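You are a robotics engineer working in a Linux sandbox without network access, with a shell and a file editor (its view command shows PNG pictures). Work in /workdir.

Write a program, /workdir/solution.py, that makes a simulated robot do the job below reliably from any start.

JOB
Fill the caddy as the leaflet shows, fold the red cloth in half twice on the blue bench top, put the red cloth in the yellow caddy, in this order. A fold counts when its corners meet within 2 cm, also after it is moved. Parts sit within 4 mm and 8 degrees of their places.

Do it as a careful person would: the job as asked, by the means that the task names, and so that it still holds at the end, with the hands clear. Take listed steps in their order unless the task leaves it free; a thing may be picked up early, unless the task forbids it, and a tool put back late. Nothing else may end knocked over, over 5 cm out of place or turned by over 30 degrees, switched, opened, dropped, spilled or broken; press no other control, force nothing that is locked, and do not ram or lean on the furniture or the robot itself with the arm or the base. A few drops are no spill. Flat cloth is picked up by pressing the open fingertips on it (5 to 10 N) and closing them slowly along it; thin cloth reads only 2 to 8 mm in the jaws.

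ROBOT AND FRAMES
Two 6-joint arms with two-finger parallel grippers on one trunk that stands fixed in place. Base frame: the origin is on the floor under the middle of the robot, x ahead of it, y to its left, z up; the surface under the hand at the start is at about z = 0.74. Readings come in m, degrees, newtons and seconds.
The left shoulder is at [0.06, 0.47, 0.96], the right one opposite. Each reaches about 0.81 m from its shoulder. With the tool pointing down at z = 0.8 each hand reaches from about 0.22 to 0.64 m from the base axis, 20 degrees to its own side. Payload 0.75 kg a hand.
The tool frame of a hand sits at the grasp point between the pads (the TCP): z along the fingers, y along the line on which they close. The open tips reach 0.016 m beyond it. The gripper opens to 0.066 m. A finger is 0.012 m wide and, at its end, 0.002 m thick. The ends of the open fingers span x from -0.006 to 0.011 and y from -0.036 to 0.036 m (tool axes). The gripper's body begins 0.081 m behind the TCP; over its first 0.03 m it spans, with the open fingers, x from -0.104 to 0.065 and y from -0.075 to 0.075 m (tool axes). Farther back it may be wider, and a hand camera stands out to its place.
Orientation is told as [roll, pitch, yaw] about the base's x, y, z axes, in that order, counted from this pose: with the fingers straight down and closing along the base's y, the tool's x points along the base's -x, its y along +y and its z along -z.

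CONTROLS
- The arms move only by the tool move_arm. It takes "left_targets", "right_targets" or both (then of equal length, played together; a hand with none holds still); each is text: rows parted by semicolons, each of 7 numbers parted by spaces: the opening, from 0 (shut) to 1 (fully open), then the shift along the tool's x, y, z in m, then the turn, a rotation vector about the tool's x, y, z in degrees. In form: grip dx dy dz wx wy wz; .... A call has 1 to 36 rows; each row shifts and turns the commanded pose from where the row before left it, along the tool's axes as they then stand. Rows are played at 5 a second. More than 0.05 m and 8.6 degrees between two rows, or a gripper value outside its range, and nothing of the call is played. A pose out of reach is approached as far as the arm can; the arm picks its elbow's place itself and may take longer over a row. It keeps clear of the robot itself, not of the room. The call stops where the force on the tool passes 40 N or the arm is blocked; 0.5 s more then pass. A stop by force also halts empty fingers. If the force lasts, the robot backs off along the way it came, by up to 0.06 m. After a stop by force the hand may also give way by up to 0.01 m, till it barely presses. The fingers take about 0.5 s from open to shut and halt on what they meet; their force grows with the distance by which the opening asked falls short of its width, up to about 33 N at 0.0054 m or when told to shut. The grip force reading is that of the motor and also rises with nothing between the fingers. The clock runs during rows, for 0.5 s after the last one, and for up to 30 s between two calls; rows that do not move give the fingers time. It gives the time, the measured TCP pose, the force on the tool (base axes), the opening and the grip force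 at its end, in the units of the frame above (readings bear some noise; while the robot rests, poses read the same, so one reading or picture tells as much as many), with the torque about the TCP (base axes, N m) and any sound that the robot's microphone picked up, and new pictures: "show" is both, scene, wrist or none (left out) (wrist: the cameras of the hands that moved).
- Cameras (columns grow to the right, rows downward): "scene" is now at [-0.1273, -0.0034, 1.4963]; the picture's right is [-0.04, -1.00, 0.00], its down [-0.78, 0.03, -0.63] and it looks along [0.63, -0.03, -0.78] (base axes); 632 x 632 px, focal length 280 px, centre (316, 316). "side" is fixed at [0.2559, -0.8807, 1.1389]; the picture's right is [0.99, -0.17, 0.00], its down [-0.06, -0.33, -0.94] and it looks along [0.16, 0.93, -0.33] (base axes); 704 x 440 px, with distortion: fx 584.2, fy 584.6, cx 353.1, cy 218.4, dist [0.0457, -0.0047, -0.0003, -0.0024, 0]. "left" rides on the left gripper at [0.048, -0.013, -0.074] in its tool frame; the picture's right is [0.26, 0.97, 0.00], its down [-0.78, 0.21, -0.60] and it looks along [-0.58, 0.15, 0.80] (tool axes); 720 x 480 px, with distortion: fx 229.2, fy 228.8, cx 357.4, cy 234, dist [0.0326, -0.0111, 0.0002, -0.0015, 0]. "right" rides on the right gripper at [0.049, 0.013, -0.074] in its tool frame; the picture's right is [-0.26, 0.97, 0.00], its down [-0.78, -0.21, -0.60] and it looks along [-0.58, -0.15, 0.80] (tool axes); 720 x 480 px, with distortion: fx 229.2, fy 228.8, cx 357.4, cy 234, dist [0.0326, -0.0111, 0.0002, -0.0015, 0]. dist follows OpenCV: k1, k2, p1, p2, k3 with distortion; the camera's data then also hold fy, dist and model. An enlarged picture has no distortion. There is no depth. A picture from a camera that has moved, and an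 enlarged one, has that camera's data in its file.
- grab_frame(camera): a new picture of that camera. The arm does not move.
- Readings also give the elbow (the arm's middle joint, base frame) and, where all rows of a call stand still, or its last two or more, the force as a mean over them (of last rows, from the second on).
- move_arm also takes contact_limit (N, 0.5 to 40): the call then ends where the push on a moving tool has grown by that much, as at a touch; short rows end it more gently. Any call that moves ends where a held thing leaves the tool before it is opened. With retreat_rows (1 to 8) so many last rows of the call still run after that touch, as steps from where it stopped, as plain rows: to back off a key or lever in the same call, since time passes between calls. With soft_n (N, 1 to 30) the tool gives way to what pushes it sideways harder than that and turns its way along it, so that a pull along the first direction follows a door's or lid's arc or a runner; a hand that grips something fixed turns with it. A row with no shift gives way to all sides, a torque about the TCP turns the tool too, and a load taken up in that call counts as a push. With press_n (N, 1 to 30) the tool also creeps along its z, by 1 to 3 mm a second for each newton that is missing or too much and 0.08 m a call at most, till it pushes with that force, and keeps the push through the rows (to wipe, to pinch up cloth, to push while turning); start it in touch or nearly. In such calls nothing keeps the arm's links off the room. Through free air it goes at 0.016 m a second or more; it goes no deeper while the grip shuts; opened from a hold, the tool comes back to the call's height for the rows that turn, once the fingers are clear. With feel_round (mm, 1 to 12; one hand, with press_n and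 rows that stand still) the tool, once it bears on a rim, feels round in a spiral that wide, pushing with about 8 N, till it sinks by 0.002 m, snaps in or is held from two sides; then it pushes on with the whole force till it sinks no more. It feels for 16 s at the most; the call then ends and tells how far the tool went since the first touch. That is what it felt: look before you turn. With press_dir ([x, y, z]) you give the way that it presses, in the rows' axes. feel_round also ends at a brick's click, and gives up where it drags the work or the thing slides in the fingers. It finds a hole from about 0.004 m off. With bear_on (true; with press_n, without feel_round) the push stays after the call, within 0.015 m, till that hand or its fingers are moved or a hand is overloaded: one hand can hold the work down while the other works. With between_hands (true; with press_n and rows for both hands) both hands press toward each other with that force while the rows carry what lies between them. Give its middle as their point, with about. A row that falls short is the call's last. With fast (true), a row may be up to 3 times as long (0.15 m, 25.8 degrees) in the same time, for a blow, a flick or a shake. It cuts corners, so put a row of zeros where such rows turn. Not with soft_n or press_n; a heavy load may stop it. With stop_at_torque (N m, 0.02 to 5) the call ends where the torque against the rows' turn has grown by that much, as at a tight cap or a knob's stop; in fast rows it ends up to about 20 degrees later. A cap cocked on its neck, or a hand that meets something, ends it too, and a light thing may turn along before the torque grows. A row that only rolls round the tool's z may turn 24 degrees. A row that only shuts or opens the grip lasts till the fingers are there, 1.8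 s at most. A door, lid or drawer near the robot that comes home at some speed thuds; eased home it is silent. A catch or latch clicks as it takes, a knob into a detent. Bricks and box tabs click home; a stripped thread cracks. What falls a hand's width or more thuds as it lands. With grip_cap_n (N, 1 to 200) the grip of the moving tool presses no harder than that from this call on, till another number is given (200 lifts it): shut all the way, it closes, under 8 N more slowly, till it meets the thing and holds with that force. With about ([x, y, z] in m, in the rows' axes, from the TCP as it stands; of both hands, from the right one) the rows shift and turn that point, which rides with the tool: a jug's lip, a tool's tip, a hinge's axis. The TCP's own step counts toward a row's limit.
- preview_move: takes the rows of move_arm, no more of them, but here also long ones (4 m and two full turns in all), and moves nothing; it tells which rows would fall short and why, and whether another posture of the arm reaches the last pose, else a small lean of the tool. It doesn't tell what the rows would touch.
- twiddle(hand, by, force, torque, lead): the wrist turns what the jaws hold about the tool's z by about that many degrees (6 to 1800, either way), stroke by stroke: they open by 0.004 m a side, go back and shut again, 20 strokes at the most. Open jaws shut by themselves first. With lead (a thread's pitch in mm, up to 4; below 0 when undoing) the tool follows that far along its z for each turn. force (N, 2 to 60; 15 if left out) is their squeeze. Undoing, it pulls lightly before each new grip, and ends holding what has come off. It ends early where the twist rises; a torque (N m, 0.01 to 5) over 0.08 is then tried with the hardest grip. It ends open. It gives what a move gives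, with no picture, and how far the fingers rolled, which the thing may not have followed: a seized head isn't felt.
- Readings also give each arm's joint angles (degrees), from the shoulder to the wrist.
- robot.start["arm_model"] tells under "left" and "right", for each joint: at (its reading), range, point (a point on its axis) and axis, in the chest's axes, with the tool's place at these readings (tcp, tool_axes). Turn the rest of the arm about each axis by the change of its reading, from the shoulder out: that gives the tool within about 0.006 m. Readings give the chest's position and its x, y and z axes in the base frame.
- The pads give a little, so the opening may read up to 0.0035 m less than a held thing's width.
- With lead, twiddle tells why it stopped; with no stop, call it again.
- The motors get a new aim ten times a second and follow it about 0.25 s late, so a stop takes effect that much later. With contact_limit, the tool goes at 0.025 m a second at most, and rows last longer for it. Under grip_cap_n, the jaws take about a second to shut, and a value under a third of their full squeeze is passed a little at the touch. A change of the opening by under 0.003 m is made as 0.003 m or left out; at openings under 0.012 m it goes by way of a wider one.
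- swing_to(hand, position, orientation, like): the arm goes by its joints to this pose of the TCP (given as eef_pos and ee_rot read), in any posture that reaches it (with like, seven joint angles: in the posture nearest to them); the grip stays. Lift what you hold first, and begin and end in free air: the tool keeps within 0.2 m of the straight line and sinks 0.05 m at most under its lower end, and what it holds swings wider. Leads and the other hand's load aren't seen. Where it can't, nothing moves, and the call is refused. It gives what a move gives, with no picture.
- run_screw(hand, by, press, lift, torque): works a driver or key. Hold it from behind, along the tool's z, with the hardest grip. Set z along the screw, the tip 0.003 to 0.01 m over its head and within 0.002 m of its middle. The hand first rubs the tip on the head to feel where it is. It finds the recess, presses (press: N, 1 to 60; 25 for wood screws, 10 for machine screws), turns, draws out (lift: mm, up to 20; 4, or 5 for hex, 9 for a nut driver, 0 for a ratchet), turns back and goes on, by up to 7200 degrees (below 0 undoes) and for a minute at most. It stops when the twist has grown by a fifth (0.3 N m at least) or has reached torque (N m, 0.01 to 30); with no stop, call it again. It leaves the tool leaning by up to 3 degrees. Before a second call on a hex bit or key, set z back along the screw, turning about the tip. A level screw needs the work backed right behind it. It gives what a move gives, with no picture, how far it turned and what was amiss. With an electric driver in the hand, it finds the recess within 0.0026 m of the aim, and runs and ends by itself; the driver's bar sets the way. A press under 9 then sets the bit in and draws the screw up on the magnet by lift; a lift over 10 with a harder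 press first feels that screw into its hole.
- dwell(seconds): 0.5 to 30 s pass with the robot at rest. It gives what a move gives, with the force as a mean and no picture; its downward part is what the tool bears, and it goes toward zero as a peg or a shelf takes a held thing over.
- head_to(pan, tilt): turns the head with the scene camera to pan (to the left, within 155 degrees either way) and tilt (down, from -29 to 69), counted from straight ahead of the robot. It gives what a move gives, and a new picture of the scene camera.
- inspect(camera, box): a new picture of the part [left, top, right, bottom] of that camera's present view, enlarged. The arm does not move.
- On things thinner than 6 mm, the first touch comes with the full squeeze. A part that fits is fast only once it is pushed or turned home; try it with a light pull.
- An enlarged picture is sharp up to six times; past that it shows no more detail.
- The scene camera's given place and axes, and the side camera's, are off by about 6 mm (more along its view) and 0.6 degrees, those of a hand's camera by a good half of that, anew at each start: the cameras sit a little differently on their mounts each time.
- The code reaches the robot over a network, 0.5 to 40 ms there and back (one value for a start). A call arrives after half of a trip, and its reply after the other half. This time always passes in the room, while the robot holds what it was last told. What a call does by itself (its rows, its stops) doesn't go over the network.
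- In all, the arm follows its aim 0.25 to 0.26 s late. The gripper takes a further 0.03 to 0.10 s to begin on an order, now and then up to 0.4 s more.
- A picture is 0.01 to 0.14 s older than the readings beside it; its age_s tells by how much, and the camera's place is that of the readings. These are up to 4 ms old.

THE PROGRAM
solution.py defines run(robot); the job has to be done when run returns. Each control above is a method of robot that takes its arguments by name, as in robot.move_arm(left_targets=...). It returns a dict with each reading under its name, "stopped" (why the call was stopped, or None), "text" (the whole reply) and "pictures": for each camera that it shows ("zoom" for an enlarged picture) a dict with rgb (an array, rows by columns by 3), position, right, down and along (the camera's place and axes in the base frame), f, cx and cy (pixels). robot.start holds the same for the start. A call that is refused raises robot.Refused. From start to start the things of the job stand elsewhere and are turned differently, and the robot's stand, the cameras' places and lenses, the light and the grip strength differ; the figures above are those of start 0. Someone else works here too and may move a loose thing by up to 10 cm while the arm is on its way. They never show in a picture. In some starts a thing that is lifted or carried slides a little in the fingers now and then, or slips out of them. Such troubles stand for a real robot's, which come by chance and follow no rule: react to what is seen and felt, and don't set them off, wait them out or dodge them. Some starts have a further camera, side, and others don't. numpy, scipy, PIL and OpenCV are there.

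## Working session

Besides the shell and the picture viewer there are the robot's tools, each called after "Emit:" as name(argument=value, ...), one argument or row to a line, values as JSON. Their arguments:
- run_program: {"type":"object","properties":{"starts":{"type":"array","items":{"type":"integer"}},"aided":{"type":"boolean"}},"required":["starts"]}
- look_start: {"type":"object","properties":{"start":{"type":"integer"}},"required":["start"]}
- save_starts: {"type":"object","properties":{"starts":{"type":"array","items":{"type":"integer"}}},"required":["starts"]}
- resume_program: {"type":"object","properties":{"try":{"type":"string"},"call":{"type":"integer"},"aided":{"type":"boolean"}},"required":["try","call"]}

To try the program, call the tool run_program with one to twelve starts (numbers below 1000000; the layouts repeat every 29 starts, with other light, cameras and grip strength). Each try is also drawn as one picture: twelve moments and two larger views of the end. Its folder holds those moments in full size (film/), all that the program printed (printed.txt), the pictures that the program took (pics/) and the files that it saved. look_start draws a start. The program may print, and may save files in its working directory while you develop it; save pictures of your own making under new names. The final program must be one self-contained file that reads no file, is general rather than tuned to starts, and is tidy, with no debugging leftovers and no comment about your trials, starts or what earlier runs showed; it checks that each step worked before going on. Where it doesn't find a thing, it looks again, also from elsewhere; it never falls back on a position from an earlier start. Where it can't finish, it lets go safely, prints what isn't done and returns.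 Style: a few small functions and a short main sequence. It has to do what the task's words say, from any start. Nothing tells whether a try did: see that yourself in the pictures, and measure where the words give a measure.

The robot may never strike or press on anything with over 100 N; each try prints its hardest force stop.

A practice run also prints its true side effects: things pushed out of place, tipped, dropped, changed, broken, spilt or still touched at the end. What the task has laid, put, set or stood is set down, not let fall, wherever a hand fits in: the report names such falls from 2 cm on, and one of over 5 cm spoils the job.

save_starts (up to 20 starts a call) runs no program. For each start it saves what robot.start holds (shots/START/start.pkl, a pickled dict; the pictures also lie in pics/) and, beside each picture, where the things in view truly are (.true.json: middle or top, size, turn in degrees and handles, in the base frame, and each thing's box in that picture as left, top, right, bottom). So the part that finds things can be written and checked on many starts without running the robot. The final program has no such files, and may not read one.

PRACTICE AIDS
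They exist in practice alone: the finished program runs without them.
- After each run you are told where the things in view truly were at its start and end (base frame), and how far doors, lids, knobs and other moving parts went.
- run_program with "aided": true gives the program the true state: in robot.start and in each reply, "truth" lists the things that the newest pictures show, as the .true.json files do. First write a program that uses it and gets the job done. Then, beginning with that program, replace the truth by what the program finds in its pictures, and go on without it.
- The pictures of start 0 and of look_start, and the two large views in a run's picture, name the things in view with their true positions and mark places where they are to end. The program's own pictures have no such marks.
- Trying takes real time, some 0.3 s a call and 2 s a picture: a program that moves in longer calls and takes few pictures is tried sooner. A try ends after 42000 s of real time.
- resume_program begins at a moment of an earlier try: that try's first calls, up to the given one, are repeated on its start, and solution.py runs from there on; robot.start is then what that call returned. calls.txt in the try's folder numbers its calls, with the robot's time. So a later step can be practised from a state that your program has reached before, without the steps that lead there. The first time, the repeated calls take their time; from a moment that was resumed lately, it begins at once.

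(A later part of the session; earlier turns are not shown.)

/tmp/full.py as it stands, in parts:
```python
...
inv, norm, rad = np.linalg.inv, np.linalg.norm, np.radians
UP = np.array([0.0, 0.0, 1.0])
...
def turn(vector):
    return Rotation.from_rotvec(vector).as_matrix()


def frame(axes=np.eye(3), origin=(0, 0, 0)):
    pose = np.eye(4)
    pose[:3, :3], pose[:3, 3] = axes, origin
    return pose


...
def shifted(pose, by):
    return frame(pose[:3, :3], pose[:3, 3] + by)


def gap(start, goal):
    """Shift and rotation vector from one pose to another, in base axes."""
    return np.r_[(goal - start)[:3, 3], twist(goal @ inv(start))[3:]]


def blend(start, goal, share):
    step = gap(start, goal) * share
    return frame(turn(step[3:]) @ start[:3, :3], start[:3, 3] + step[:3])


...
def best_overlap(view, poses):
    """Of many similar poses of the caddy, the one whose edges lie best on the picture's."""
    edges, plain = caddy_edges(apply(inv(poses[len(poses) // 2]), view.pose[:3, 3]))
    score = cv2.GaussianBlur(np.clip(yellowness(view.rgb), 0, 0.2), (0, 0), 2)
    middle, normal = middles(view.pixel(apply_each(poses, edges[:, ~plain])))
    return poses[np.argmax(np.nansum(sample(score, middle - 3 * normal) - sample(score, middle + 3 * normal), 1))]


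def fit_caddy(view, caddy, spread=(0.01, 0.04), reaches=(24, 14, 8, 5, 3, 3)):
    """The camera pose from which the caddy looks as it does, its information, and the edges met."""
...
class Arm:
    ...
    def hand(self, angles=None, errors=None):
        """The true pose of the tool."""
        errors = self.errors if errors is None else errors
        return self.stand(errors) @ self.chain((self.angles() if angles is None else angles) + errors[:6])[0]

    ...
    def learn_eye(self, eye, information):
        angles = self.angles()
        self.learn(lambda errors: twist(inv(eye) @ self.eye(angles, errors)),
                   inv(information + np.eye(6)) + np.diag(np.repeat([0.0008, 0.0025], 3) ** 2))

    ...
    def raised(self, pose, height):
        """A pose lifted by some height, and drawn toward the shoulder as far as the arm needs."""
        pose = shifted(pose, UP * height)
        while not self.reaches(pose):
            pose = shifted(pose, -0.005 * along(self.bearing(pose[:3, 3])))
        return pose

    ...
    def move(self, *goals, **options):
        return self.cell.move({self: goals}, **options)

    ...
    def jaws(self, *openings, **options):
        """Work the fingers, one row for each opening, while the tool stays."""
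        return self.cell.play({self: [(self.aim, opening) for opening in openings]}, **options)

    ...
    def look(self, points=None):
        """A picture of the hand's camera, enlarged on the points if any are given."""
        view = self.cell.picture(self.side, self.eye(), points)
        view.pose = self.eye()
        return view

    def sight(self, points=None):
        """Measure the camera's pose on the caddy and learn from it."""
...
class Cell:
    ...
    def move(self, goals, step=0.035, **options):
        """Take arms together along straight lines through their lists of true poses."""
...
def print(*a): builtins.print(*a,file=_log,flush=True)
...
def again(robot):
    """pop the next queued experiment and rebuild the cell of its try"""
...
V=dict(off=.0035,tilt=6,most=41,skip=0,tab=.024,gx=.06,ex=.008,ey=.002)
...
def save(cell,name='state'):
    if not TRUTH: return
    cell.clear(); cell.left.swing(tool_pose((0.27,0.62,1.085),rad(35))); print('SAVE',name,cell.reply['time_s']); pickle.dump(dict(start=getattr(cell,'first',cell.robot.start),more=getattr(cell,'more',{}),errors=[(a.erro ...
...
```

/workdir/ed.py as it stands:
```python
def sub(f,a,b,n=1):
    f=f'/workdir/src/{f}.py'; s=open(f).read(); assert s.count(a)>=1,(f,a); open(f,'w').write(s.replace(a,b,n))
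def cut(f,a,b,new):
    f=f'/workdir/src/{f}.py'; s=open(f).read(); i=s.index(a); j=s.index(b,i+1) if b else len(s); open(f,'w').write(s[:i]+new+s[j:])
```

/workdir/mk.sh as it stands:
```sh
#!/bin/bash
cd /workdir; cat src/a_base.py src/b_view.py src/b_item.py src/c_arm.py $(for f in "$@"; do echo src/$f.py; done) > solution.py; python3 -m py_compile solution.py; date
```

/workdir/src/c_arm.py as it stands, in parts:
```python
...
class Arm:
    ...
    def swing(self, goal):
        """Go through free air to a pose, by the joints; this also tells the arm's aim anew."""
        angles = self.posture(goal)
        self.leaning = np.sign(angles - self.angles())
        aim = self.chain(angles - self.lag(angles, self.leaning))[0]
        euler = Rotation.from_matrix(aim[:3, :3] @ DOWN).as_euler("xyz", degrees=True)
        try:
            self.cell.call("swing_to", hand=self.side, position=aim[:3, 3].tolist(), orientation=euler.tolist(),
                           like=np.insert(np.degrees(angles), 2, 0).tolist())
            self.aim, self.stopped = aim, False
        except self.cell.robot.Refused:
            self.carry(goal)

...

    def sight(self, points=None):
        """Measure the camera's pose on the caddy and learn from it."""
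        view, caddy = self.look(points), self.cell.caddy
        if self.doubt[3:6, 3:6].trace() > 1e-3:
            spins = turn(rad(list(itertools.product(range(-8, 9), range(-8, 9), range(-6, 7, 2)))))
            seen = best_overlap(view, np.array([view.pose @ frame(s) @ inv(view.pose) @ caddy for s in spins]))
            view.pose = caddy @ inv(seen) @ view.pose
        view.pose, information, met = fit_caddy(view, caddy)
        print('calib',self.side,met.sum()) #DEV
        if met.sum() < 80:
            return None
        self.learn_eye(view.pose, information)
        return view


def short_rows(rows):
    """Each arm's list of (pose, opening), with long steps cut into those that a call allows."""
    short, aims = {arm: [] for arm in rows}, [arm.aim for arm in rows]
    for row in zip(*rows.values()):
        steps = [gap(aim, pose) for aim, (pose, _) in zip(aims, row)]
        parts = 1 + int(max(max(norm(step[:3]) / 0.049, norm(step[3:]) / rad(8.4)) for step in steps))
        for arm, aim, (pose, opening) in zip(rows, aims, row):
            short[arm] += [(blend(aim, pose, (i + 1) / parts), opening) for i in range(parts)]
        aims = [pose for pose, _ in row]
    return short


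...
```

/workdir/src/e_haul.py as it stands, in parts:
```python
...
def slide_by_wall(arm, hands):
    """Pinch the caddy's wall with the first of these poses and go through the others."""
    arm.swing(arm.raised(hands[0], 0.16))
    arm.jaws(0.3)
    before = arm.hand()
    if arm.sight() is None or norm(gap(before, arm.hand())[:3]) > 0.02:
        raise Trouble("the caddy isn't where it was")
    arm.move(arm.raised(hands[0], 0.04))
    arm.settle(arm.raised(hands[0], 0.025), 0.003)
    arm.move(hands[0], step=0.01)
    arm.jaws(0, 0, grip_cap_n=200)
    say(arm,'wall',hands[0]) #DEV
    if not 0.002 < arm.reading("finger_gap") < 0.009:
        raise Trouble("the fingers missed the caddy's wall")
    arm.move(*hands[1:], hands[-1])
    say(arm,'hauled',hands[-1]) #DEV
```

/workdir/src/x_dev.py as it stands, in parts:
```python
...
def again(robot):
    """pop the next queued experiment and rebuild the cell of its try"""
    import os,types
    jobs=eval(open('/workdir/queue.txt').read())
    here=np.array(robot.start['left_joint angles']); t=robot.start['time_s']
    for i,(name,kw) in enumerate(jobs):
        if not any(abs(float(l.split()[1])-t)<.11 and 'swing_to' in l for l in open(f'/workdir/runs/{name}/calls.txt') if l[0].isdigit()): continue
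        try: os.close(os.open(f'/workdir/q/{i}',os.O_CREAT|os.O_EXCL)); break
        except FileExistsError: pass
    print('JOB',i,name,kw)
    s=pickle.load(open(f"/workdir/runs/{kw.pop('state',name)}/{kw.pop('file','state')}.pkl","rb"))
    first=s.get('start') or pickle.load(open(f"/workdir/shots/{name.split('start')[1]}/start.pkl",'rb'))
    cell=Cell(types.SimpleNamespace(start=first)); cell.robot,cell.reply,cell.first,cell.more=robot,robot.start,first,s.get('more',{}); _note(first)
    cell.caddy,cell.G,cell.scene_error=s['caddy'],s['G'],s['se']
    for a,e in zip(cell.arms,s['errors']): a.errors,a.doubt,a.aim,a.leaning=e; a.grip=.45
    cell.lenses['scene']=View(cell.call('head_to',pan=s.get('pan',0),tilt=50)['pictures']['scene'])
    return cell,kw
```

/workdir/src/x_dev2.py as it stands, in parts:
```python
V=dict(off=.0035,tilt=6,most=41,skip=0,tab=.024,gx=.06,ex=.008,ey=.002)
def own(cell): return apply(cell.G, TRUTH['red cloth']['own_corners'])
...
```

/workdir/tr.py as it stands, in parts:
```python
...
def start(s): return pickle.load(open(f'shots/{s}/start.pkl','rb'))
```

View /workdir/v/a.png

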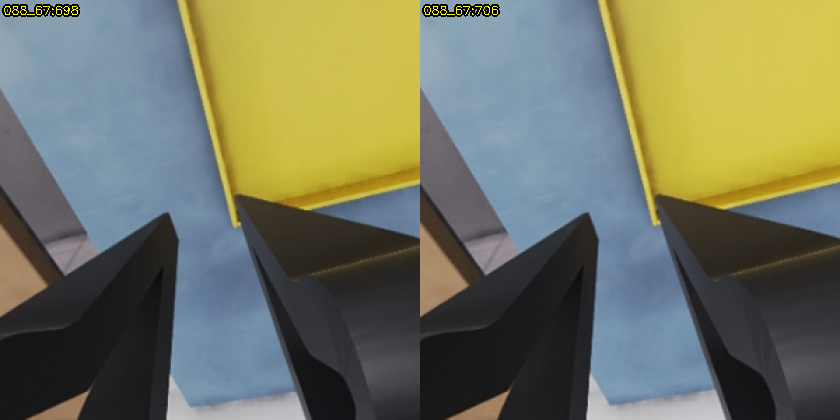

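```bash
cd /workdir && python3 - <<'E'
from ed import *
sub('c_arm','def sight(self, points=None):\n        """Measure the camera\'s pose on the caddy and learn from it."""','def sight(self, points=None, least=80):\n        """Measure the camera\'s pose on the caddy and learn from it, if at least so many edges are met."""')
sub('c_arm','if met.sum() < 80:\n            return None\n        self.learn_eye(view.pose, information)\n        return view','if met.sum() >= least:\n            self.learn_eye(view.pose, information)\n        return met.sum() >= least')
sub('e_haul','arm.sight() is None or','not arm.sight(least=35) or')
E
cat > src/x_resume.py <<'E'
_run=run
def run(robot):
    if robot.start['time_s']<1: return _run(robot)
    cell,kw=again(robot)
    for a in cell.arms: a.grip=1
    V.update(kw.get('V',{}))
    try: exec(kw['do'])
    except Exception:
        import traceback; print(traceback.format_exc()[-600:])
E
cat > rq.py <<'E'
# rq.py 'do' run:save[:V] ... : write the queue and tell the calls to resume from
import sys,os,glob
jobs=[]
for spec in sys.argv[2:]:
    name,save,*v=spec.split(':',2)
    t=[float(l.split()[2]) for l in open(f'runs/{name}/log.txt') if l.startswith(f'SAVE {save} ')][0]
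    c=[l.split()[0] for l in open(f'runs/{name}/calls.txt') if l[0].isdigit() and 'swing_to' in l and abs(float(l.split()[1])-t)<.11]
    print(name,'call',c[-1]); jobs.append((name,dict(file=save,do=sys.argv[1],V=eval('dict(%s)'%''.join(v)))))
open('queue.txt','w').write(repr(jobs))
for f in glob.glob('q/*'): os.remove(f)
E
cat > mkf.sh <<'E'
#!/bin/bash
/workdir/mk.sh d_fill e_haul f_fold x_dev x_dev2 g_main x_resume
E
chmod +x mkf.sh; ./mkf.sh; python3 rq.py 'put_away(cell); check(cell)' 088_start67:fold
```

```text
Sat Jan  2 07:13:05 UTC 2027
088_start67 call 605
```

Emit:
resume_program(
  try="088_start67",
  call=605,
  aided=true,
)

```text
start 67: the program ran to its end; ended at 972 s after 262 calls; force stops 0; side effects: none; picture: runs/090_start67/film.png
truly, at the start (base frame, m): red capped bottle middle [0.308, -0.341, 0.782], turned 22.0 degrees; green capped bottle middle [0.327, -0.115, 0.782], turned 60.0 degrees; blue capped bottle middle [0.295, -0.469, 0.782], turned -121.0 degrees; purple capped bottle middle [0.396, -0.117, 0.782], turned -16.0 degrees; small spirit bottle middle [0.231, -0.137, 0.785], turned 102.0 degrees; thermometer case middle [0.635, -0.163, 0.807], turned -106.0 degrees; black labelling marker middle [0.648, -0.117, 0.807], turned -106.0 degrees; red cloth middle [0.41, 0.104, 0.741], its own corners [[0.246, 0.295, 0.741], [0.266, -0.088, 0.742], [0.565, -0.081, 0.741], [0.545, 0.301, 0.741]], 100% lying open; blue bench top top [0.56, 0.005, 0.74], turned -90.0 degrees; yellow caddy top [0.524, -0.359, 0.745], turned 179.0 degrees; yellow caddy middle [0.496, -0.358, 0.757], turned 179.0 degrees; pen stand middle [0.642, -0.14, 0.755], turned -106.0 degrees
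truly, at the end (base frame, m): red capped bottle middle [0.606, -0.267, 0.787], turned 137.0 degrees; green capped bottle middle [0.568, -0.294, 0.787], turned 144.0 degrees; blue capped bottle middle [0.529, -0.32, 0.787], turned 160.0 degrees; purple capped bottle middle [0.489, -0.346, 0.787], turned -92.0 degrees; small spirit bottle middle [0.458, -0.368, 0.789], turned -26.0 degrees; thermometer case middle [0.443, -0.4, 0.807], turned 158.0 degrees; black labelling marker middle [0.424, -0.37, 0.808], turned -179.0 degrees; red cloth middle [0.601, -0.406, 0.762], its own corners [[0.598, -0.53, 0.747], [0.564, -0.336, 0.748], [0.556, -0.53, 0.746], [0.603, -0.531, 0.746]], 28% lying open; blue bench top top [0.56, 0.005, 0.74], turned -90.0 degrees; yellow caddy top [0.596, -0.429, 0.745], turned 124.0 degrees
```

```bash
cd /workdir; cat > lg2.sh <<'E'
#!/bin/bash
# lg2.sh run_dir [from-regex] [width]
sed -n "/${2:-.}/,\$p" /workdir/runs/$1/log.txt | grep -vE "^calib|^over|^sight|^  seen|^slid|^felt|^  low|^cand|^ +[~^]+$|^F edge|^FIRM" | sed 's/array//; s/  */ /g; s/, /,/g; s/\],\[/ /g; s/[][]//g' | uniq | cut -c1-${3:-150}
E
chmod +x lg2.sh; ./lg2.sh 090_start67
```

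```text
JOB 0 088_start67 {'file': 'fold','do': 'put_away(cell); check(cell)','V': {}}
haul 1.1 11 -0.043 0.122 0.029 -180. 0.  0.539 -0.385 142
wall r t 637.5  0.531 -0.481 0.767 -0.1 -0.1 -1.9 0.3 -0.2 -0.3 F 6.2,0.1,7.5 gap 0.0037 33.0
hauled r t 640.3  0.497 -0.513 0.766 -0.6 -5.7 -3. -0.8 0.6 2.  F 13.9,-4.7,-7.0 gap 0.0068 33.6
caddy  0.502 -0.383 158.0 off plan -37. 1. 16. seen -0. 1. -0. 1,0,-1 0,0,-3 1,0,-4 -2,0,-15 1,0,-139 1,-1,-38 0,-1,-44
haul 0.91 4 -0.043 0.122 0.029 -180. 0.  0.495 -0.375 140
wall r t 655.3  0.495 -0.512 0.769  0.4 -1. -0.4 -0.4 -0. 0.  F 2.9,-0.6,7.7 gap 0.0037 33.2
hauled r t 656.6  0.451 -0.498 0.768  2.5 -2.6 -0.6 -0.2 -0.3 1.4 F 13.3,-5.1,-3.6 gap 0.0051 32.9
caddy  0.481 -0.374 148.0 off plan -14. 1. 8. seen -1. 1. -0. 1,-1,-3 1,-1,-3 1,0,-4 0,0,-16 2,-1,-139 2,-1,-37 2,-1,-42
haul 0.6 29 -0.037 -0.122 0.029 0. 0.  0.4 -0.16 0
wall r t 672.4  0.577 -0.289 0.768  0.6 0.4 -0.6 -0. -0. -0.1 F 5.0,0.6,7.6 gap 0.0037 32.7
hauled r t 678.7  0.359 -0.285 0.766 -3. -3.3 -3.3 -0.3 0.6 2.6 F 7.0,1.6,-3.5 gap 0.0116 32.6
caddy  0.326 -0.163 30.0 off plan -74. -3. 30. seen -0. -0. 0. 1,0,-85 1,0,-42 0,0,-25 -1,-1,-15 1,0,157 1,1,-35 0,0,-65
haul 3.59 11 -0.037 -0.122 0.029 0. 0.  0.4 -0.16 0
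wall r t 694.4  0.355 -0.288 0.769  0.3 -0.6 -0.3 -0.4 0.2 -0.  F 3.9,2.8,9.4 gap 0.0037 33.1
hauled r t 697.2  0.361 -0.286 0.767 -1.4 -4. -1.6 -0.4 0.5 1.4 F -9.8,-9.8,2.6 gap 0.0077 33.1
caddy  0.36 -0.157 18.0 off plan -40. 3. 18. seen  1. -1. -0. 1,0,-102 1,1,-50 1,1,-24 1,0,-15 0,1,167 0,1,-34 1,1,-56
haul 1.39 9 -0.037 -0.122 0.029 0. 0.  0.4 -0.16 0
wall r t 712.6  0.362 -0.286 0.768 -0.1 -0.2 -0.7 -0.1 -0.1 0.2 F 0.6,1.7,4.4 gap 0.0037 33.7
hauled r t 715.0  0.36 -0.289 0.767 -2.4 -6.6 -2.4 -0.9 1.3 1.6 F -9.9,-8.4,2.6 gap 0.006 33.0
caddy  0.371 -0.162 10.0 off plan -29. -2. 10. seen 1. 0. 1. 0,0,-144 -1,-1,-45 -2,-1,-25 -2,-1,-18 1,-1,154 2,-2,-34 1,-1,-57
haul 0.23 4 -0.043 0.122 0.029 -180. 0.  0.4 -0.16 0
wall r t 731.2  0.308 -0.048 0.768  0.2 1. -0.6 -0.2 -0. 0.2 F -8.7,-15.0,3.2 gap 0.0037 33.0
hauled r t 732.6  0.348 -0.035 0.767 -9.8 3.3 -1.5 0.1 0.8 1.4 F -10.5,-10.4,0.6 gap 0.0037 32.8
caddy  0.393 -0.156 2.0 off plan -7. 4. 2. seen -1. 1. -0. 0,1,-143 -1,0,-44 0,0,-26 0,0,-19 -1,0,155 0,0,-32 -1,0,-55
C see 752.2 444,287,6 rel -93,22,-5 -8,-27,-5 8,2,-4 S 103 pairs 9 98 0.78 0.29 
SAVE turned 770.0
C see 771.0 358,456,5 rel 89,-15,-4 8,29,-4 -7,-1,-3 S 97 pairs 8 92 0.766 0.29 
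brink 0.6315
C see 793.8 358,456,5 rel 89,-15,-4 8,29,-4 -7,-1,-3 S 97 pairs 8 92 0.766 0.29 
edge  8.4 -181.5 -2.9 0.196
C see 817.1 347,636,5 rel 94,-12,-4 15,25,-25 -3,0,-3 S 98 pairs 4 90 0.766 0.3 
edge  2. -1.1 -0.7 0.196
align -3,0,0
under l t 825.3 0.387 0.636 0.748  0.1 0. -0.3 0. -0.1 0.4 F -5.1,-3.8,5.2 gap 0.066 0.1
shut l t 828.8 0.375 0.648 0.76   0.5 -0.9 0.6 -0.2 0.3 -0.1 F -0.3,-2.2,-0.4 gap 0.0031 30.9
F shut 8,-33,32 -1,-32,20 89,-38,1 31,-10,23 d -56,-9 S 92 0.0031
 tool 22,-6,-28 -32,-27,37 -11,1,-22 28,8,-24 0.0031 30.9
C hang 833.0 462,504,277 rel 35,80,-273 25,22,-4 -6,-2,-3 S 287 pairs 7 275 1.017 0.15 
 tool 20,-6,-28 -55,153,198 -13,-5,-23 26,-2,-26 0.0029 30.1
C over 840.5 400,-208,249 rel 60,28,-243 28,18,-10 -3,-4,0 S 253 pairs 5 235 0.989 0.14 ('inF',139,-145 204,-141 162,-96 70,-152 199,-255)
laid l t 845.5  0.31 -0.081 0.777  0.6 -3.4 3.6 -0.6 -0.3 -0.2 F 6.1,-15.4,-2.6 gap 0.0031 30.7
C laid 845.5 293,-102,47 rel 166,-78,-39 20,26,-7 -12,2,-10 S 197 pairs 16 182 0.827 0.25 ('inF',57,-59 181,-92 2,-43 33,-181 137,-200)
C in 852.6 277,-103,7 rel 182,-77,1 22,35,-1 -3,-4,-1 S 199 pairs 5 195 0.818 0.27 ('inF',48,-59 176,-177 140,-35 21,-12 69,-220)
C see 853.8 277,-103,7 rel 182,-77,1 22,35,-1 -3,-4,-1 S 199 pairs 5 195 0.818 0.27 
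C bay 853.8 277,-103,7 rel 182,-77,1 22,35,-1 -3,-4,-1 S 199 pairs 5 195 0.818 0.27 ('inF',-36,43 92,-76 57,67 -63,90 -15,-118)
C see 854.9 277,-103,7 rel 182,-77,1 22,35,-1 -3,-4,-1 S 199 pairs 5 195 0.818 0.27 
edge  -86.1 -800.8 33.4 0.196
the cloth isn't where it was; trying again
C see 866.0 277,-103,7 rel 182,-77,1 22,35,-1 -3,-4,-1 S 199 pairs 5 195 0.818 0.27 
C bay 866.0 277,-103,7 rel 182,-77,1 22,35,-1 -3,-4,-1 S 199 pairs 5 195 0.818 0.27 ('inF',-36,43 92,-76 57,67 -63,90 -15,-118)
C see 867.0 277,-103,7 rel 182,-77,1 22,35,-1 -3,-4,-1 S 199 pairs 5 195 0.818 0.27 
edge  -86.9 -802.1 33.9 0.196
the cloth isn't where it was; trying again
C see 878.0 277,-103,7 rel 182,-77,1 22,35,-1 -3,-4,-1 S 199 pairs 5 195 0.818 0.27 
C bay 878.0 277,-103,7 rel 182,-77,1 22,35,-1 -3,-4,-1 S 199 pairs 5 195 0.818 0.27 ('inF',-36,43 92,-76 57,67 -63,90 -15,-118)
haul 1.13 24 -0.037 0.122 0.029 0. 0.  0.538 -0.383 142
wall r t 889.5  0.352 -0.034 0.767  0.8 0. -1.8 -0.1 -0.2 -0.  F -1.0,-2.3,4.9 gap 0.0037 33.0
hauled r t 894.8  0.493 -0.503 0.768 -0.1 0. -1. 0.6 0.4 -2.2 F -10.9,2.4,-1.4 gap 0.0071 33.1
caddy  0.575 -0.406 124.0 off plan  38. -22. -18. seen 1. 1. 0. 1,0,-144 0,0,-36 0,0,-20 0,0,-13 1,1,150 1,2,-34 0,1,-57
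haul 0.33 12 -0.128 -0.074 0.032 -90. 30.  0.491 -0.358 179
the caddy isn't where it was; trying again
caddy  0.575 -0.406 124.0 off plan  84. -48. -55. seen 1. 1. 0. 1,0,-144 0,0,-36 0,0,-20 0,0,-13 1,1,150 1,2,-34 0,1,-57
haul 0.33 12 -0.128 -0.074 0.032 -90. 30.  0.491 -0.358 179
the caddy isn't where it was; trying again
caddy  0.575 -0.406 124.0 off plan  84. -48. -55. seen 1. 1. 0. 1,0,-144 0,0,-36 0,0,-20 0,0,-13 1,1,150 1,2,-34 0,1,-57
haul 0.33 12 -0.128 -0.074 0.032 -90. 30.  0.491 -0.358 179
the caddy isn't where it was; trying again
caddy  0.575 -0.406 124.0 off plan  84. -48. -55. seen 1. 1. 0. 1,0,-144 0,0,-36 0,0,-20 0,0,-13 1,1,150 1,2,-34 0,1,-57
haul 0.33 12 -0.128 -0.074 0.032 -90. 30.  0.491 -0.358 179
the caddy isn't where it was; trying again
caddy  0.575 -0.406 124.0 off plan  84. -48. -55. seen 1. 1. 0. 1,0,-144 0,0,-36 0,0,-20 0,0,-13 1,1,150 1,2,-34 0,1,-57
haul 0.33 12 -0.128 -0.074 0.032 -90. 30.  0.491 -0.358 179
the caddy isn't where it was; trying again
caddy  0.575 -0.406 124.0 off plan  84. -48. -55. seen 1. 1. 0. 1,0,-144 0,0,-36 0,0,-20 0,0,-13 1,1,150 1,2,-34 0,1,-57
haul 0.33 12 -0.128 -0.074 0.032 -90. 30.  0.491 -0.358 179
the caddy isn't where it was; trying again
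caddy  0.575 -0.406 124.0 off plan  84. -48. -55. seen 1. 1. 0. 1,0,-144 0,0,-36 0,0,-20 0,0,-13 1,1,150 1,2,-34 0,1,-57
ise Trouble(f"the step '{step.__name__.replace('_',' ')}' doesn't work")
<run_path>.Trouble: the step 'lay in' doesn't work

During handling of the above exception,another exception occurred:

Traceback (most recent call last):
 File "solution.py",line 1791,in run
 try: exec(kw'do')
 File "<string>",line 1,in <module>
 File "solution.py",line 1757,in put_away
 haul(cell,home)
 File "solution.py",line 1206,in haul
 raise Trouble("the caddy doesn't slide to its place")
<run_path>.Trouble: the caddy doesn't slide to its place
```

```bash
cd /workdir; ls runs/090_start67/film | tr '\n' ' '; python3 - <<'E'
import json,glob
for r in ('088_start67','090_start67'):
    fs=sorted(glob.glob(f'runs/{r}/pics/*.png')); print(r,len(fs),fs[0][-20:],fs[-1][-20:])
E
ls runs/090_start67/pics | grep png | sed -n '1,200p' | tr '\n' ' ' | cut -c1-1500; head -5 runs/090_start67/calls.txt
```

```text
00_0s.png 01_68s.png 02_142s.png 03_222s.png 04_422s.png 05_628s.png 06_722s.png 07_817s.png 08_878s.png 09_914s.png 10_948s.png 11_972s.png 088_start67 161 67/pics/000_left.png 67/pics/711_zoom.png
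090_start67 81 7/pics/658_scene.png 67/pics/919_zoom.png
658_scene.png 659_scene.png 660_zoom.png 661_zoom.png 664_right.png 673_scene.png 674_zoom.png 677_right.png 686_scene.png 687_zoom.png 690_right.png 699_scene.png 700_zoom.png 703_right.png 712_scene.png 713_zoom.png 716_right.png 725_scene.png 726_zoom.png 729_right.png 738_scene.png 739_zoom.png 741_zoom.png 743_zoom.png 745_zoom.png 747_zoom.png 749_scene.png 750_zoom.png 753_left.png 762_scene.png 763_zoom.png 764_scene.png 765_zoom.png 784_scene.png 785_zoom.png 788_left.png 805_scene.png 806_zoom.png 810_zoom.png 816_zoom.png 818_zoom.png 819_scene.png 820_zoom.png 822_zoom.png 824_zoom.png 828_zoom.png 829_scene.png 830_zoom.png 831_scene.png 832_zoom.png 835_left.png 841_scene.png 842_zoom.png 843_scene.png 844_zoom.png 847_left.png 853_scene.png 854_zoom.png 857_scene.png 858_zoom.png 861_right.png 870_scene.png 871_zoom.png 874_right.png 878_scene.png 879_zoom.png 882_right.png 886_scene.png 887_zoom.png 890_right.png 894_scene.png 895_zoom.png 898_right.png 902_scene.png 903_zoom.png 906_right.png 910_scene.png 911_zoom.png 914_right.png 918_scene.png 919_zoom.png 
1 2.6 s swing_to
2 4.3 s swing_to
3 5.4 s head_to
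4 6.4 s inspect
5 10.0 s swing_to
```

View /workdir/runs/090_start67/film.png

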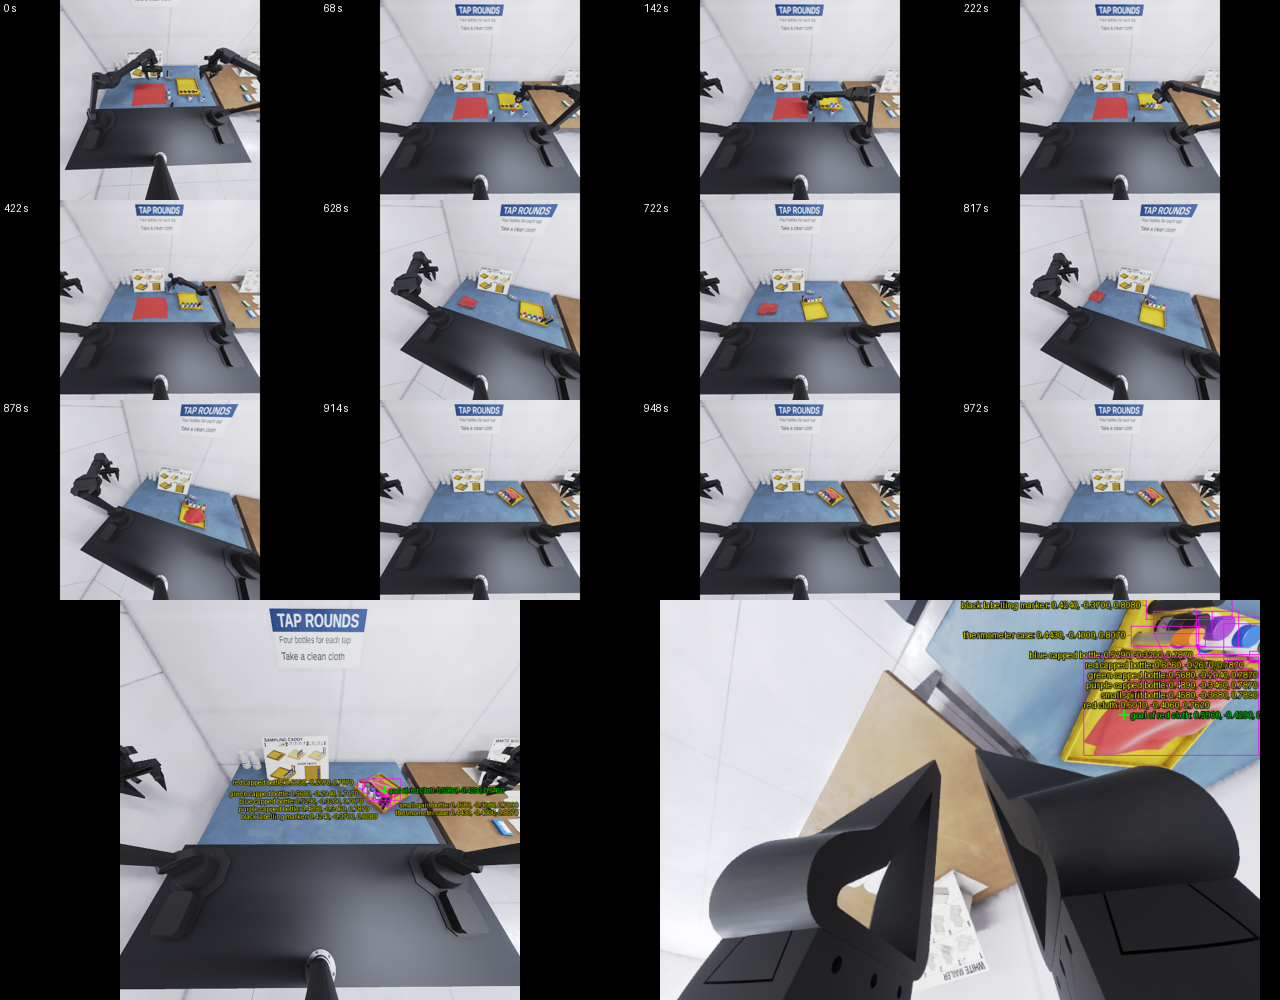

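```bash
cd /workdir && python3 - <<'E'
import cv2,glob,numpy as np
def crop(f):
    im=cv2.imread(f); 
    if 'scene' in f:
        r=(im[...,2].astype(int)-im[...,1]>70)&(np.abs(im[...,1].astype(int)-im[...,0])<30); r[:250]=0
        n,l,s,c=cv2.connectedComponentsWithStats(r.astype(np.uint8)); k=1+s[1:,4].argmax(); x,y=c[k].astype(int); im=im[y-45:y+45,x-45:x+45]
    im=cv2.resize(im,(380,380),interpolation=cv2.INTER_CUBIC); cv2.putText(im,f[5:8]+':'+f.split('/')[-1][:3],(3,16),0,.5,(0,255,255),2); return im
a=sorted(glob.glob('runs/088_start67/pics/*.png')); z=[f for f in a if 'zoom' in f and int(f.split('/')[-1][:3])<=657][-1]; s=[f for f in a if 'scene' in f][-1]
fs=[z,s]+[f'runs/090_start67/pics/{n}.png' for n in ('658_scene','673_scene','686_scene','699_scene','725_scene','750_zoom')]
ims=[crop(f) for f in fs]; cv2.imwrite('v/a.png',np.vstack([np.hstack(ims[:4]),np.hstack(ims[4:])]))
E
```

```text
(no output)
```

View /workdir/v/a.png

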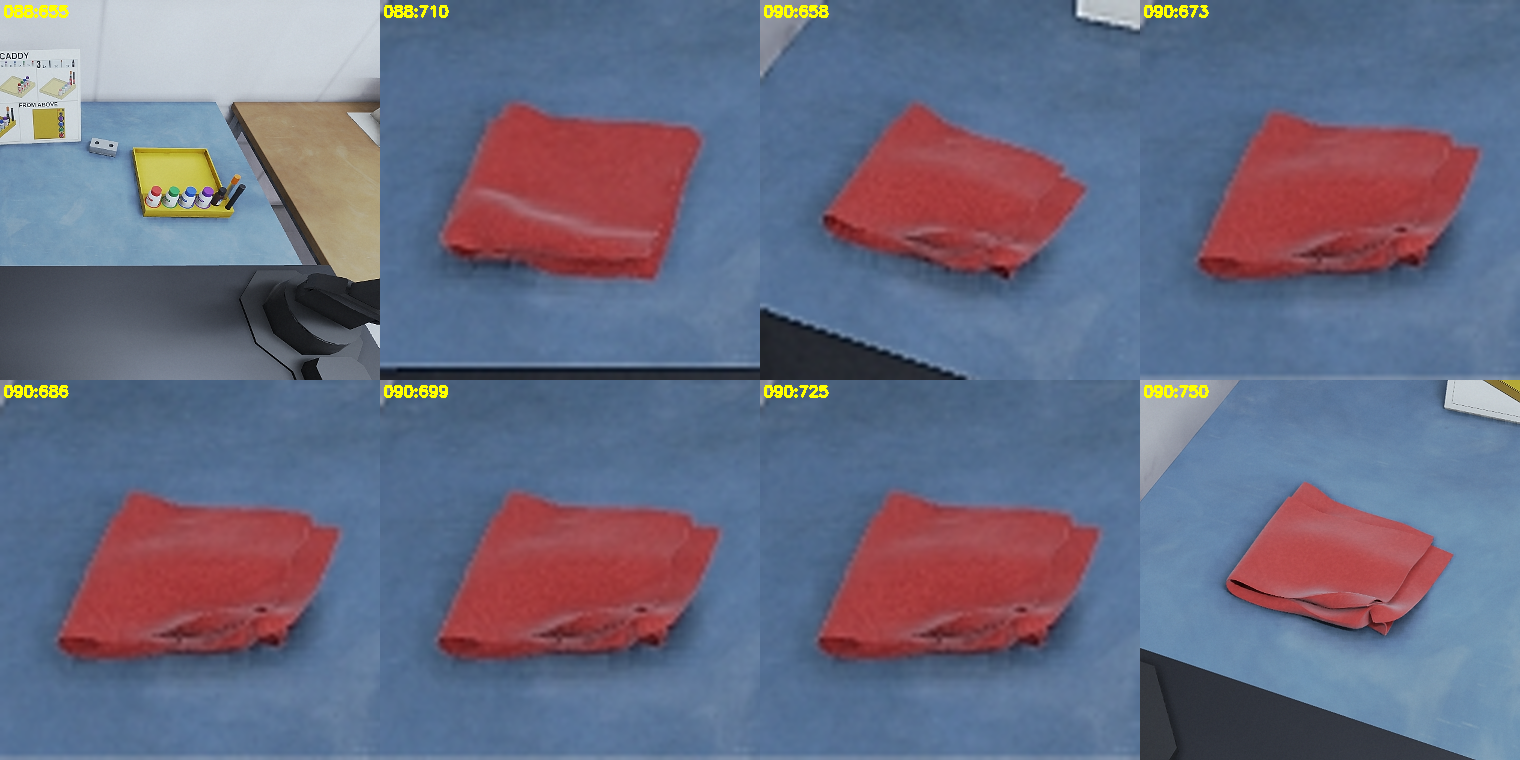

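```bash
cd /workdir && python3 - <<'E'
from ed import *
sub('e_haul','''    arm.jaws(0, 0, grip_cap_n=200)''','''    arm.jaws(0.22, 0.16, 0.1, 0, 0, grip_cap_n=200)''')
sub('e_haul','''    arm.move(*hands[1:], hands[-1])
''','''    arm.move(*(shifted(blend(a, b, share), UP * V['hz']) for a, b in itertools.pairwise(hands) for share in np.linspace(0, 1, V['hn'] + 1)[1:]))
''')
sub('x_dev2','ex=.008,','hz=.003,hn=4,ex=.008,')
E
./mkf.sh; python3 rq.py 'overview(cell); caddy_truth(cell,cell.caddy); haul(cell,BERTH)' 088_start67:fold
```

```text
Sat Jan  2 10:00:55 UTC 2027
088_start67 call 605
```

Emit:
resume_program(
  try="088_start67",
  call=605,
  aided=true,
)

```text
start 67: the program ran to its end; ended at 729 s after 59 calls; force stops 0; side effects: none; picture: runs/091_start67/film.png
truly, at the start (base frame, m): red capped bottle middle [0.308, -0.341, 0.782], turned 22.0 degrees; green capped bottle middle [0.327, -0.115, 0.782], turned 60.0 degrees; blue capped bottle middle [0.295, -0.469, 0.782], turned -121.0 degrees; purple capped bottle middle [0.396, -0.117, 0.782], turned -16.0 degrees; small spirit bottle middle [0.231, -0.137, 0.785], turned 102.0 degrees; thermometer case middle [0.635, -0.163, 0.807], turned -106.0 degrees; black labelling marker middle [0.648, -0.117, 0.807], turned -106.0 degrees; red cloth middle [0.41, 0.104, 0.741], its own corners [[0.246, 0.295, 0.741], [0.266, -0.088, 0.742], [0.565, -0.081, 0.741], [0.545, 0.301, 0.741]], 100% lying open; blue bench top top [0.56, 0.005, 0.74], turned -90.0 degrees; yellow caddy top [0.524, -0.359, 0.745], turned 179.0 degrees; yellow caddy middle [0.496, -0.358, 0.757], turned 179.0 degrees; pen stand middle [0.642, -0.14, 0.755], turned -106.0 degrees
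truly, at the end (base frame, m): red capped bottle middle [0.505, -0.256, 0.787], turned 10.0 degrees; green capped bottle middle [0.505, -0.209, 0.787], turned 7.0 degrees; blue capped bottle middle [0.504, -0.161, 0.787], turned 5.0 degrees; purple capped bottle middle [0.502, -0.114, 0.787], turned 6.0 degrees; small spirit bottle middle [0.501, -0.077, 0.789], turned 156.0 degrees; thermometer case middle [0.483, -0.047, 0.807], turned 57.0 degrees; black labelling marker middle [0.518, -0.047, 0.807], turned 57.0 degrees; red cloth middle [0.381, 0.372, 0.749], its own corners [[0.449, 0.287, 0.746], [0.356, 0.309, 0.741], [0.441, 0.26, 0.741], [0.457, 0.289, 0.742]], 29% lying open; blue bench top top [0.56, 0.005, 0.74], turned -90.0 degrees; yellow caddy top [0.375, -0.159, 0.745], turned 1.0 degrees
```

```bash
cd /workdir; ./lg2.sh 091_start67 | grep -v ^wall
```

```text
JOB 0 088_start67 {'file': 'fold','do': 'overview(cell); caddy_truth(cell,cell.caddy); haul(cell,BERTH)','V': {}}
caddy  0.491 -0.358 179.0 off plan  0. -1. -0. seen -0. 1. 0. -1,-2,-1 0,-1,0 0,0,0 -1,-2,0 0,0,-142 1,-1,-44 1,1,-45
haul 1.1 11 -0.043 0.122 0.029 -180. 0.  0.539 -0.385 142
hauled r t 646.9  0.494 -0.509 0.768 -3.3 -1.9 -1.2 -0.2 1.2 1.5 F 13.2,-3.2,-9.3 gap 0.0053 32.8
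caddy  0.516 -0.382 151.0 off plan -23. 3. 9. seen -1. 1. -0. 0,-2,-1 2,-1,-2 1,0,-6 1,0,-9 0,0,-142 0,-2,-43 1,-1,-45
haul 0.85 2 -0.043 0.122 0.029 -180. 0.  0.511 -0.378 145
hauled r t 663.1  0.474 -0.505 0.768 -2. -2.2 -1. 0.1 0.6 1.7 F 12.4,-3.4,-8.9 gap 0.0037 32.9
caddy  0.506 -0.383 147.0 off plan -5. -4. 2. seen -1. 2. 0. -1,-2,-1 0,-1,-3 1,-1,-7 -1,0,-9 0,0,-142 0,-1,-43 1,-1,-45
haul 0.65 28 -0.037 -0.122 0.029 0. 0.  0.4 -0.16 0
hauled r t 702.4  0.362 -0.283 0.77  -0.4 -0.9 1. -0.5 0.2 2.  F 6.2,2.0,-9.5 gap 0.0051 32.6
caddy  0.378 -0.157 9.0 off plan -22. 3. 9. seen  1. -0. -0. 0,0,-5 -1,0,-4 -1,1,-6 0,1,-8 0,0,-155 0,0,-56 0,0,-56
haul 0.03 3 -0.043 0.122 0.029 -180. 0.  0.4 -0.16 0
hauled r t 721.0  0.354 -0.037 0.77  -3.3 1.3 0.6 -0.4 0.1 1.  F -11.1,-12.9,-2.2 gap 0.0037 32.7
caddy  0.398 -0.158 1.0 off plan -2. 2. 1. seen  0. 0. -0. 0,-1,-5 -1,-1,-4 -1,0,-6 0,0,-9 1,-1,-155 1,-1,-56 1,0,-56
```

```bash
cd /workdir && python3 rq.py 'overview(cell); h=cell.caddy; haul(cell,BERTH); haul(cell,h)' 088_start67:fold:hz=.009,hn=5
```

```text
088_start67 call 605
```

Emit:
resume_program(
  try="088_start67",
  call=605,
  aided=true,
)

```text
start 67: the program ran to its end; ended at 846 s after 126 calls; force stops 0; side effects: none; picture: runs/092_start67/film.png
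truly, at the start (base frame, m): red capped bottle middle [0.308, -0.341, 0.782], turned 22.0 degrees; green capped bottle middle [0.327, -0.115, 0.782], turned 60.0 degrees; blue capped bottle middle [0.295, -0.469, 0.782], turned -121.0 degrees; purple capped bottle middle [0.396, -0.117, 0.782], turned -16.0 degrees; small spirit bottle middle [0.231, -0.137, 0.785], turned 102.0 degrees; thermometer case middle [0.635, -0.163, 0.807], turned -106.0 degrees; black labelling marker middle [0.648, -0.117, 0.807], turned -106.0 degrees; red cloth middle [0.41, 0.104, 0.741], its own corners [[0.246, 0.295, 0.741], [0.266, -0.088, 0.742], [0.565, -0.081, 0.741], [0.545, 0.301, 0.741]], 100% lying open; blue bench top top [0.56, 0.005, 0.74], turned -90.0 degrees; yellow caddy top [0.524, -0.359, 0.745], turned 179.0 degrees; yellow caddy middle [0.496, -0.358, 0.757], turned 179.0 degrees; pen stand middle [0.642, -0.14, 0.755], turned -106.0 degrees
truly, at the end (base frame, m): red capped bottle middle [0.567, -0.253, 0.787], turned 148.0 degrees; green capped bottle middle [0.533, -0.285, 0.787], turned 148.0 degrees; blue capped bottle middle [0.498, -0.318, 0.787], turned 144.0 degrees; purple capped bottle middle [0.464, -0.351, 0.787], turned 135.0 degrees; small spirit bottle middle [0.437, -0.377, 0.789], turned -82.0 degrees; thermometer case middle [0.428, -0.41, 0.807], turned 175.0 degrees; black labelling marker middle [0.403, -0.384, 0.807], turned -177.0 degrees; red cloth middle [0.381, 0.372, 0.749], its own corners [[0.449, 0.287, 0.746], [0.356, 0.309, 0.741], [0.441, 0.26, 0.741], [0.457, 0.289, 0.742]], 29% lying open; blue bench top top [0.56, 0.005, 0.74], turned -90.0 degrees; yellow caddy top [0.583, -0.414, 0.745], turned 134.0 degrees
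```

```bash
cd /workdir; ./lg2.sh 092_start67 | grep -v ^wall
```

```text
JOB 0 088_start67 {'file': 'fold','do': 'overview(cell); h=cell.caddy; haul(cell,BERTH); haul(cell,h)','V': {'hz': 0.009,'hn': 5}}
haul 1.1 11 -0.043 0.122 0.029 -180. 0.  0.539 -0.385 142
hauled r t 648.8  0.495 -0.508 0.772 -2.4 -1. 3.2 -0. 0.7 1.6 F 12.6,-4.0,-9.4 gap 0.0044 33.1
caddy  0.525 -0.384 147.0 off plan -14. 1. 5. seen -1. 2. 0. -1,0,-2 0,-1,-3 1,-1,-13 1,0,-11 0,0,-143 -1,0,-44 0,1,-45
haul 0.84 2 -0.043 0.122 0.029 -180. 0.  0.52 -0.379 141
hauled r t 666.5  0.473 -0.503 0.772 -3.8 -2.2 2.9 0. 0.9 0.7 F 11.8,-4.0,-9.4 gap 0.0037 33.2
caddy  0.515 -0.383 142.0 off plan -6. -3. 1. seen -1. 1. 1. 0,1,-2 1,0,-3 2,0,-14 2,0,-12 0,2,-143 0,1,-44 0,2,-46
haul 0.32 25 -0.037 0.122 0.029 0. 0.  0.4 -0.16 0
hauled r t 709.2  0.36 -0.042 0.775 -2.2 -4.3 5.6 -1.1 -0. 1.8 F -7.1,-13.6,0.0 gap 0.0053 33.4
caddy  0.421 -0.156 10.0 off plan 21. 4. 10. seen  0. -0. -0. 0,2,-1 0,1,-11 0,0,-21 0,2,-33 -1,0,-142 -1,0,-43 -1,1,-45
haul 0.03 3 -0.037 -0.122 0.029 0. 0.  0.4 -0.16 0
hauled r t 728.5  0.362 -0.283 0.774 -0. -0.9 5.1 -0.5 0.2 0.9 F 9.7,7.5,-9.8 gap 0.0037 33.0
caddy  0.397 -0.161 1.0 off plan -3. -1. 1. seen  0. 1. -0. -1,0,-2 -1,0,-12 -1,0,-22 0,-1,-34 0,-1,-142 -1,0,-43 -1,0,-48
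haul 1.13 24 -0.037 0.122 0.029 0. 0.  0.538 -0.385 142
hauled r t 771.6  0.495 -0.503 0.778  2.2 0.8 8.8 0.3 -0. -2.  F -11.0,2.3,-1.9 gap 0.0048 33.0
caddy  0.558 -0.394 134.0 off plan 20. -9. -8. seen 0. 1. 0. 0,0,-1 0,0,-10 -2,-1,-14 -2,0,-14 0,0,-144 0,0,-41 0,-1,-49
haul 0.21 10 -0.128 -0.074 0.032 -90. 30.  0.491 -0.358 179
the caddy isn't where it was; trying again
caddy  0.558 -0.394 134.0 off plan  68. -36. -45. seen 0. 1. 0. 0,0,-1 0,0,-10 -2,-1,-14 -2,0,-14 0,0,-144 0,0,-41 0,-1,-49
haul 0.21 10 -0.128 -0.074 0.032 -90. 30.  0.491 -0.358 179
the caddy isn't where it was; trying again
caddy  0.558 -0.394 134.0 off plan  68. -36. -45. seen 0. 1. 0. 0,0,-1 0,0,-10 -2,-1,-14 -2,0,-14 0,0,-144 0,0,-41 0,-1,-49
haul 0.21 10 -0.128 -0.074 0.032 -90. 30.  0.491 -0.358 179
the caddy isn't where it was; trying again
caddy  0.558 -0.394 134.0 off plan  68. -36. -45. seen 0. 1. 0. 0,0,-1 0,0,-10 -2,-1,-14 -2,0,-14 0,0,-144 0,0,-41 0,-1,-49
haul 0.21 10 -0.128 -0.074 0.032 -90. 30.  0.491 -0.358 179
the caddy isn't where it was; trying again
caddy  0.558 -0.394 134.0 off plan  68. -36. -45. seen 0. 1. 0. 0,0,-1 0,0,-10 -2,-1,-14 -2,0,-14 0,0,-144 0,0,-41 0,-1,-49
haul 0.21 10 -0.128 -0.074 0.032 -90. 30.  0.491 -0.358 179
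the caddy isn't where it was; trying again
caddy  0.558 -0.394 134.0 off plan  68. -36. -45. seen 0. 1. 0. 0,0,-1 0,0,-10 -2,-1,-14 -2,0,-14 0,0,-144 0,0,-41 0,-1,-49
haul 0.21 10 -0.128 -0.074 0.032 -90. 30.  0.491 -0.358 179
the caddy isn't where it was; trying again
caddy  0.558 -0.394 134.0 off plan  68. -36. -45. seen 0. 1. 0. 0,0,-1 0,0,-10 -2,-1,-14 -2,0,-14 0,0,-144 0,0,-41 0,-1,-49
Traceback (most recent call last):
 File "solution.py",line 1791,in run
 try: exec(kw'do')
 File "<string>",line 1,in <module>
 File "solution.py",line 1206,in haul
 raise Trouble("the caddy doesn't slide to its place")
<run_path>.Trouble: the caddy doesn't slide to its place
```

```bash
cd /workdir && grep -E "^calib" runs/092_start67/log.txt | tr '\n' ' '; grep -l "left the tool" runs/0[01]*/log.txt runs/020*/log.txt runs/088*/log.txt 2>/dev/null | tr '\n' ' '; python3 - <<'E'
from ed import *
cut('c_arm','    def sight(self','\n\ndef short_rows','''    def sight(self, points=None, least=80):
        """Measure the camera's pose on the caddy, and learn from it if at least so many edges are met."""
        view, caddy, fresh = self.look(points), self.cell.caddy, self.doubt[3:6, 3:6].trace() > 1e-3
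        if fresh:
            spins = turn(rad(list(itertools.product(range(-8, 9), range(-8, 9), range(-6, 7, 2)))))
            seen = best_overlap(view, np.array([view.pose @ frame(s) @ inv(view.pose) @ caddy for s in spins]))
            view.pose = caddy @ inv(seen) @ view.pose
        eye, information, met = fit_caddy(view, caddy)
        print('calib',self.side,met.sum(),(gap(view.pose,eye)*U).round(1)) #DEV
        if met.sum() >= least and (fresh or norm(gap(view.pose, eye)[:3]) < 0.025):
            self.learn_eye(eye, information)
''')
cut('e_haul','    before = arm.hand()','    arm.move(arm.raised(hands[0], 0.04))','    arm.sight(least=40)\n')
sub('e_haul','arm.move(hands[0], step=0.01)','arm.move(hands[0], step=0.008)')
E
./mkf.sh; python3 rq.py 'overview(cell); h=cell.caddy; haul(cell,BERTH); haul(cell,h)' 088_start67:fold:hz=-.001,hn=6
```

```text
calib right 68 calib right 69 calib right 149 calib right 112 calib right 144 calib right 32 calib right 33 calib right 33 calib right 31 calib right 32 calib right 32 runs/011_start16/log.txt runs/012_start12/log.txt runs/012_start19/log.txt runs/012_start22/log.txt runs/013_start21/log.txt runs/018_start45/log.txt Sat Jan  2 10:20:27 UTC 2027
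088_start67 call 605
```

Emit:
resume_program(
  try="088_start67",
  call=605,
  aided=true,
)

```text
start 67: the program ran to its end; ended at 860 s after 108 calls; force stops 0; side effects: none; picture: runs/093_start67/film.png
truly, at the start (base frame, m): red capped bottle middle [0.308, -0.341, 0.782], turned 22.0 degrees; green capped bottle middle [0.327, -0.115, 0.782], turned 60.0 degrees; blue capped bottle middle [0.295, -0.469, 0.782], turned -121.0 degrees; purple capped bottle middle [0.396, -0.117, 0.782], turned -16.0 degrees; small spirit bottle middle [0.231, -0.137, 0.785], turned 102.0 degrees; thermometer case middle [0.635, -0.163, 0.807], turned -106.0 degrees; black labelling marker middle [0.648, -0.117, 0.807], turned -106.0 degrees; red cloth middle [0.41, 0.104, 0.741], its own corners [[0.246, 0.295, 0.741], [0.266, -0.088, 0.742], [0.565, -0.081, 0.741], [0.545, 0.301, 0.741]], 100% lying open; blue bench top top [0.56, 0.005, 0.74], turned -90.0 degrees; yellow caddy top [0.524, -0.359, 0.745], turned 179.0 degrees; yellow caddy middle [0.496, -0.358, 0.757], turned 179.0 degrees; pen stand middle [0.642, -0.14, 0.755], turned -106.0 degrees
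truly, at the end (base frame, m): red capped bottle middle [0.41, -0.251, 0.787], turned 152.0 degrees; green capped bottle middle [0.407, -0.298, 0.787], turned 156.0 degrees; blue capped bottle middle [0.403, -0.345, 0.787], turned 174.0 degrees; purple capped bottle middle [0.4, -0.391, 0.787], turned -161.0 degrees; small spirit bottle middle [0.397, -0.428, 0.789], turned 17.0 degrees; thermometer case middle [0.413, -0.461, 0.807], turned -132.0 degrees; black labelling marker middle [0.378, -0.457, 0.807], turned -131.0 degrees; red cloth middle [0.381, 0.372, 0.749], its own corners [[0.449, 0.287, 0.746], [0.356, 0.309, 0.741], [0.441, 0.26, 0.741], [0.457, 0.289, 0.742]], 29% lying open; blue bench top top [0.56, 0.005, 0.74], turned -90.0 degrees; yellow caddy top [0.531, -0.359, 0.745], turned 176.0 degrees
```

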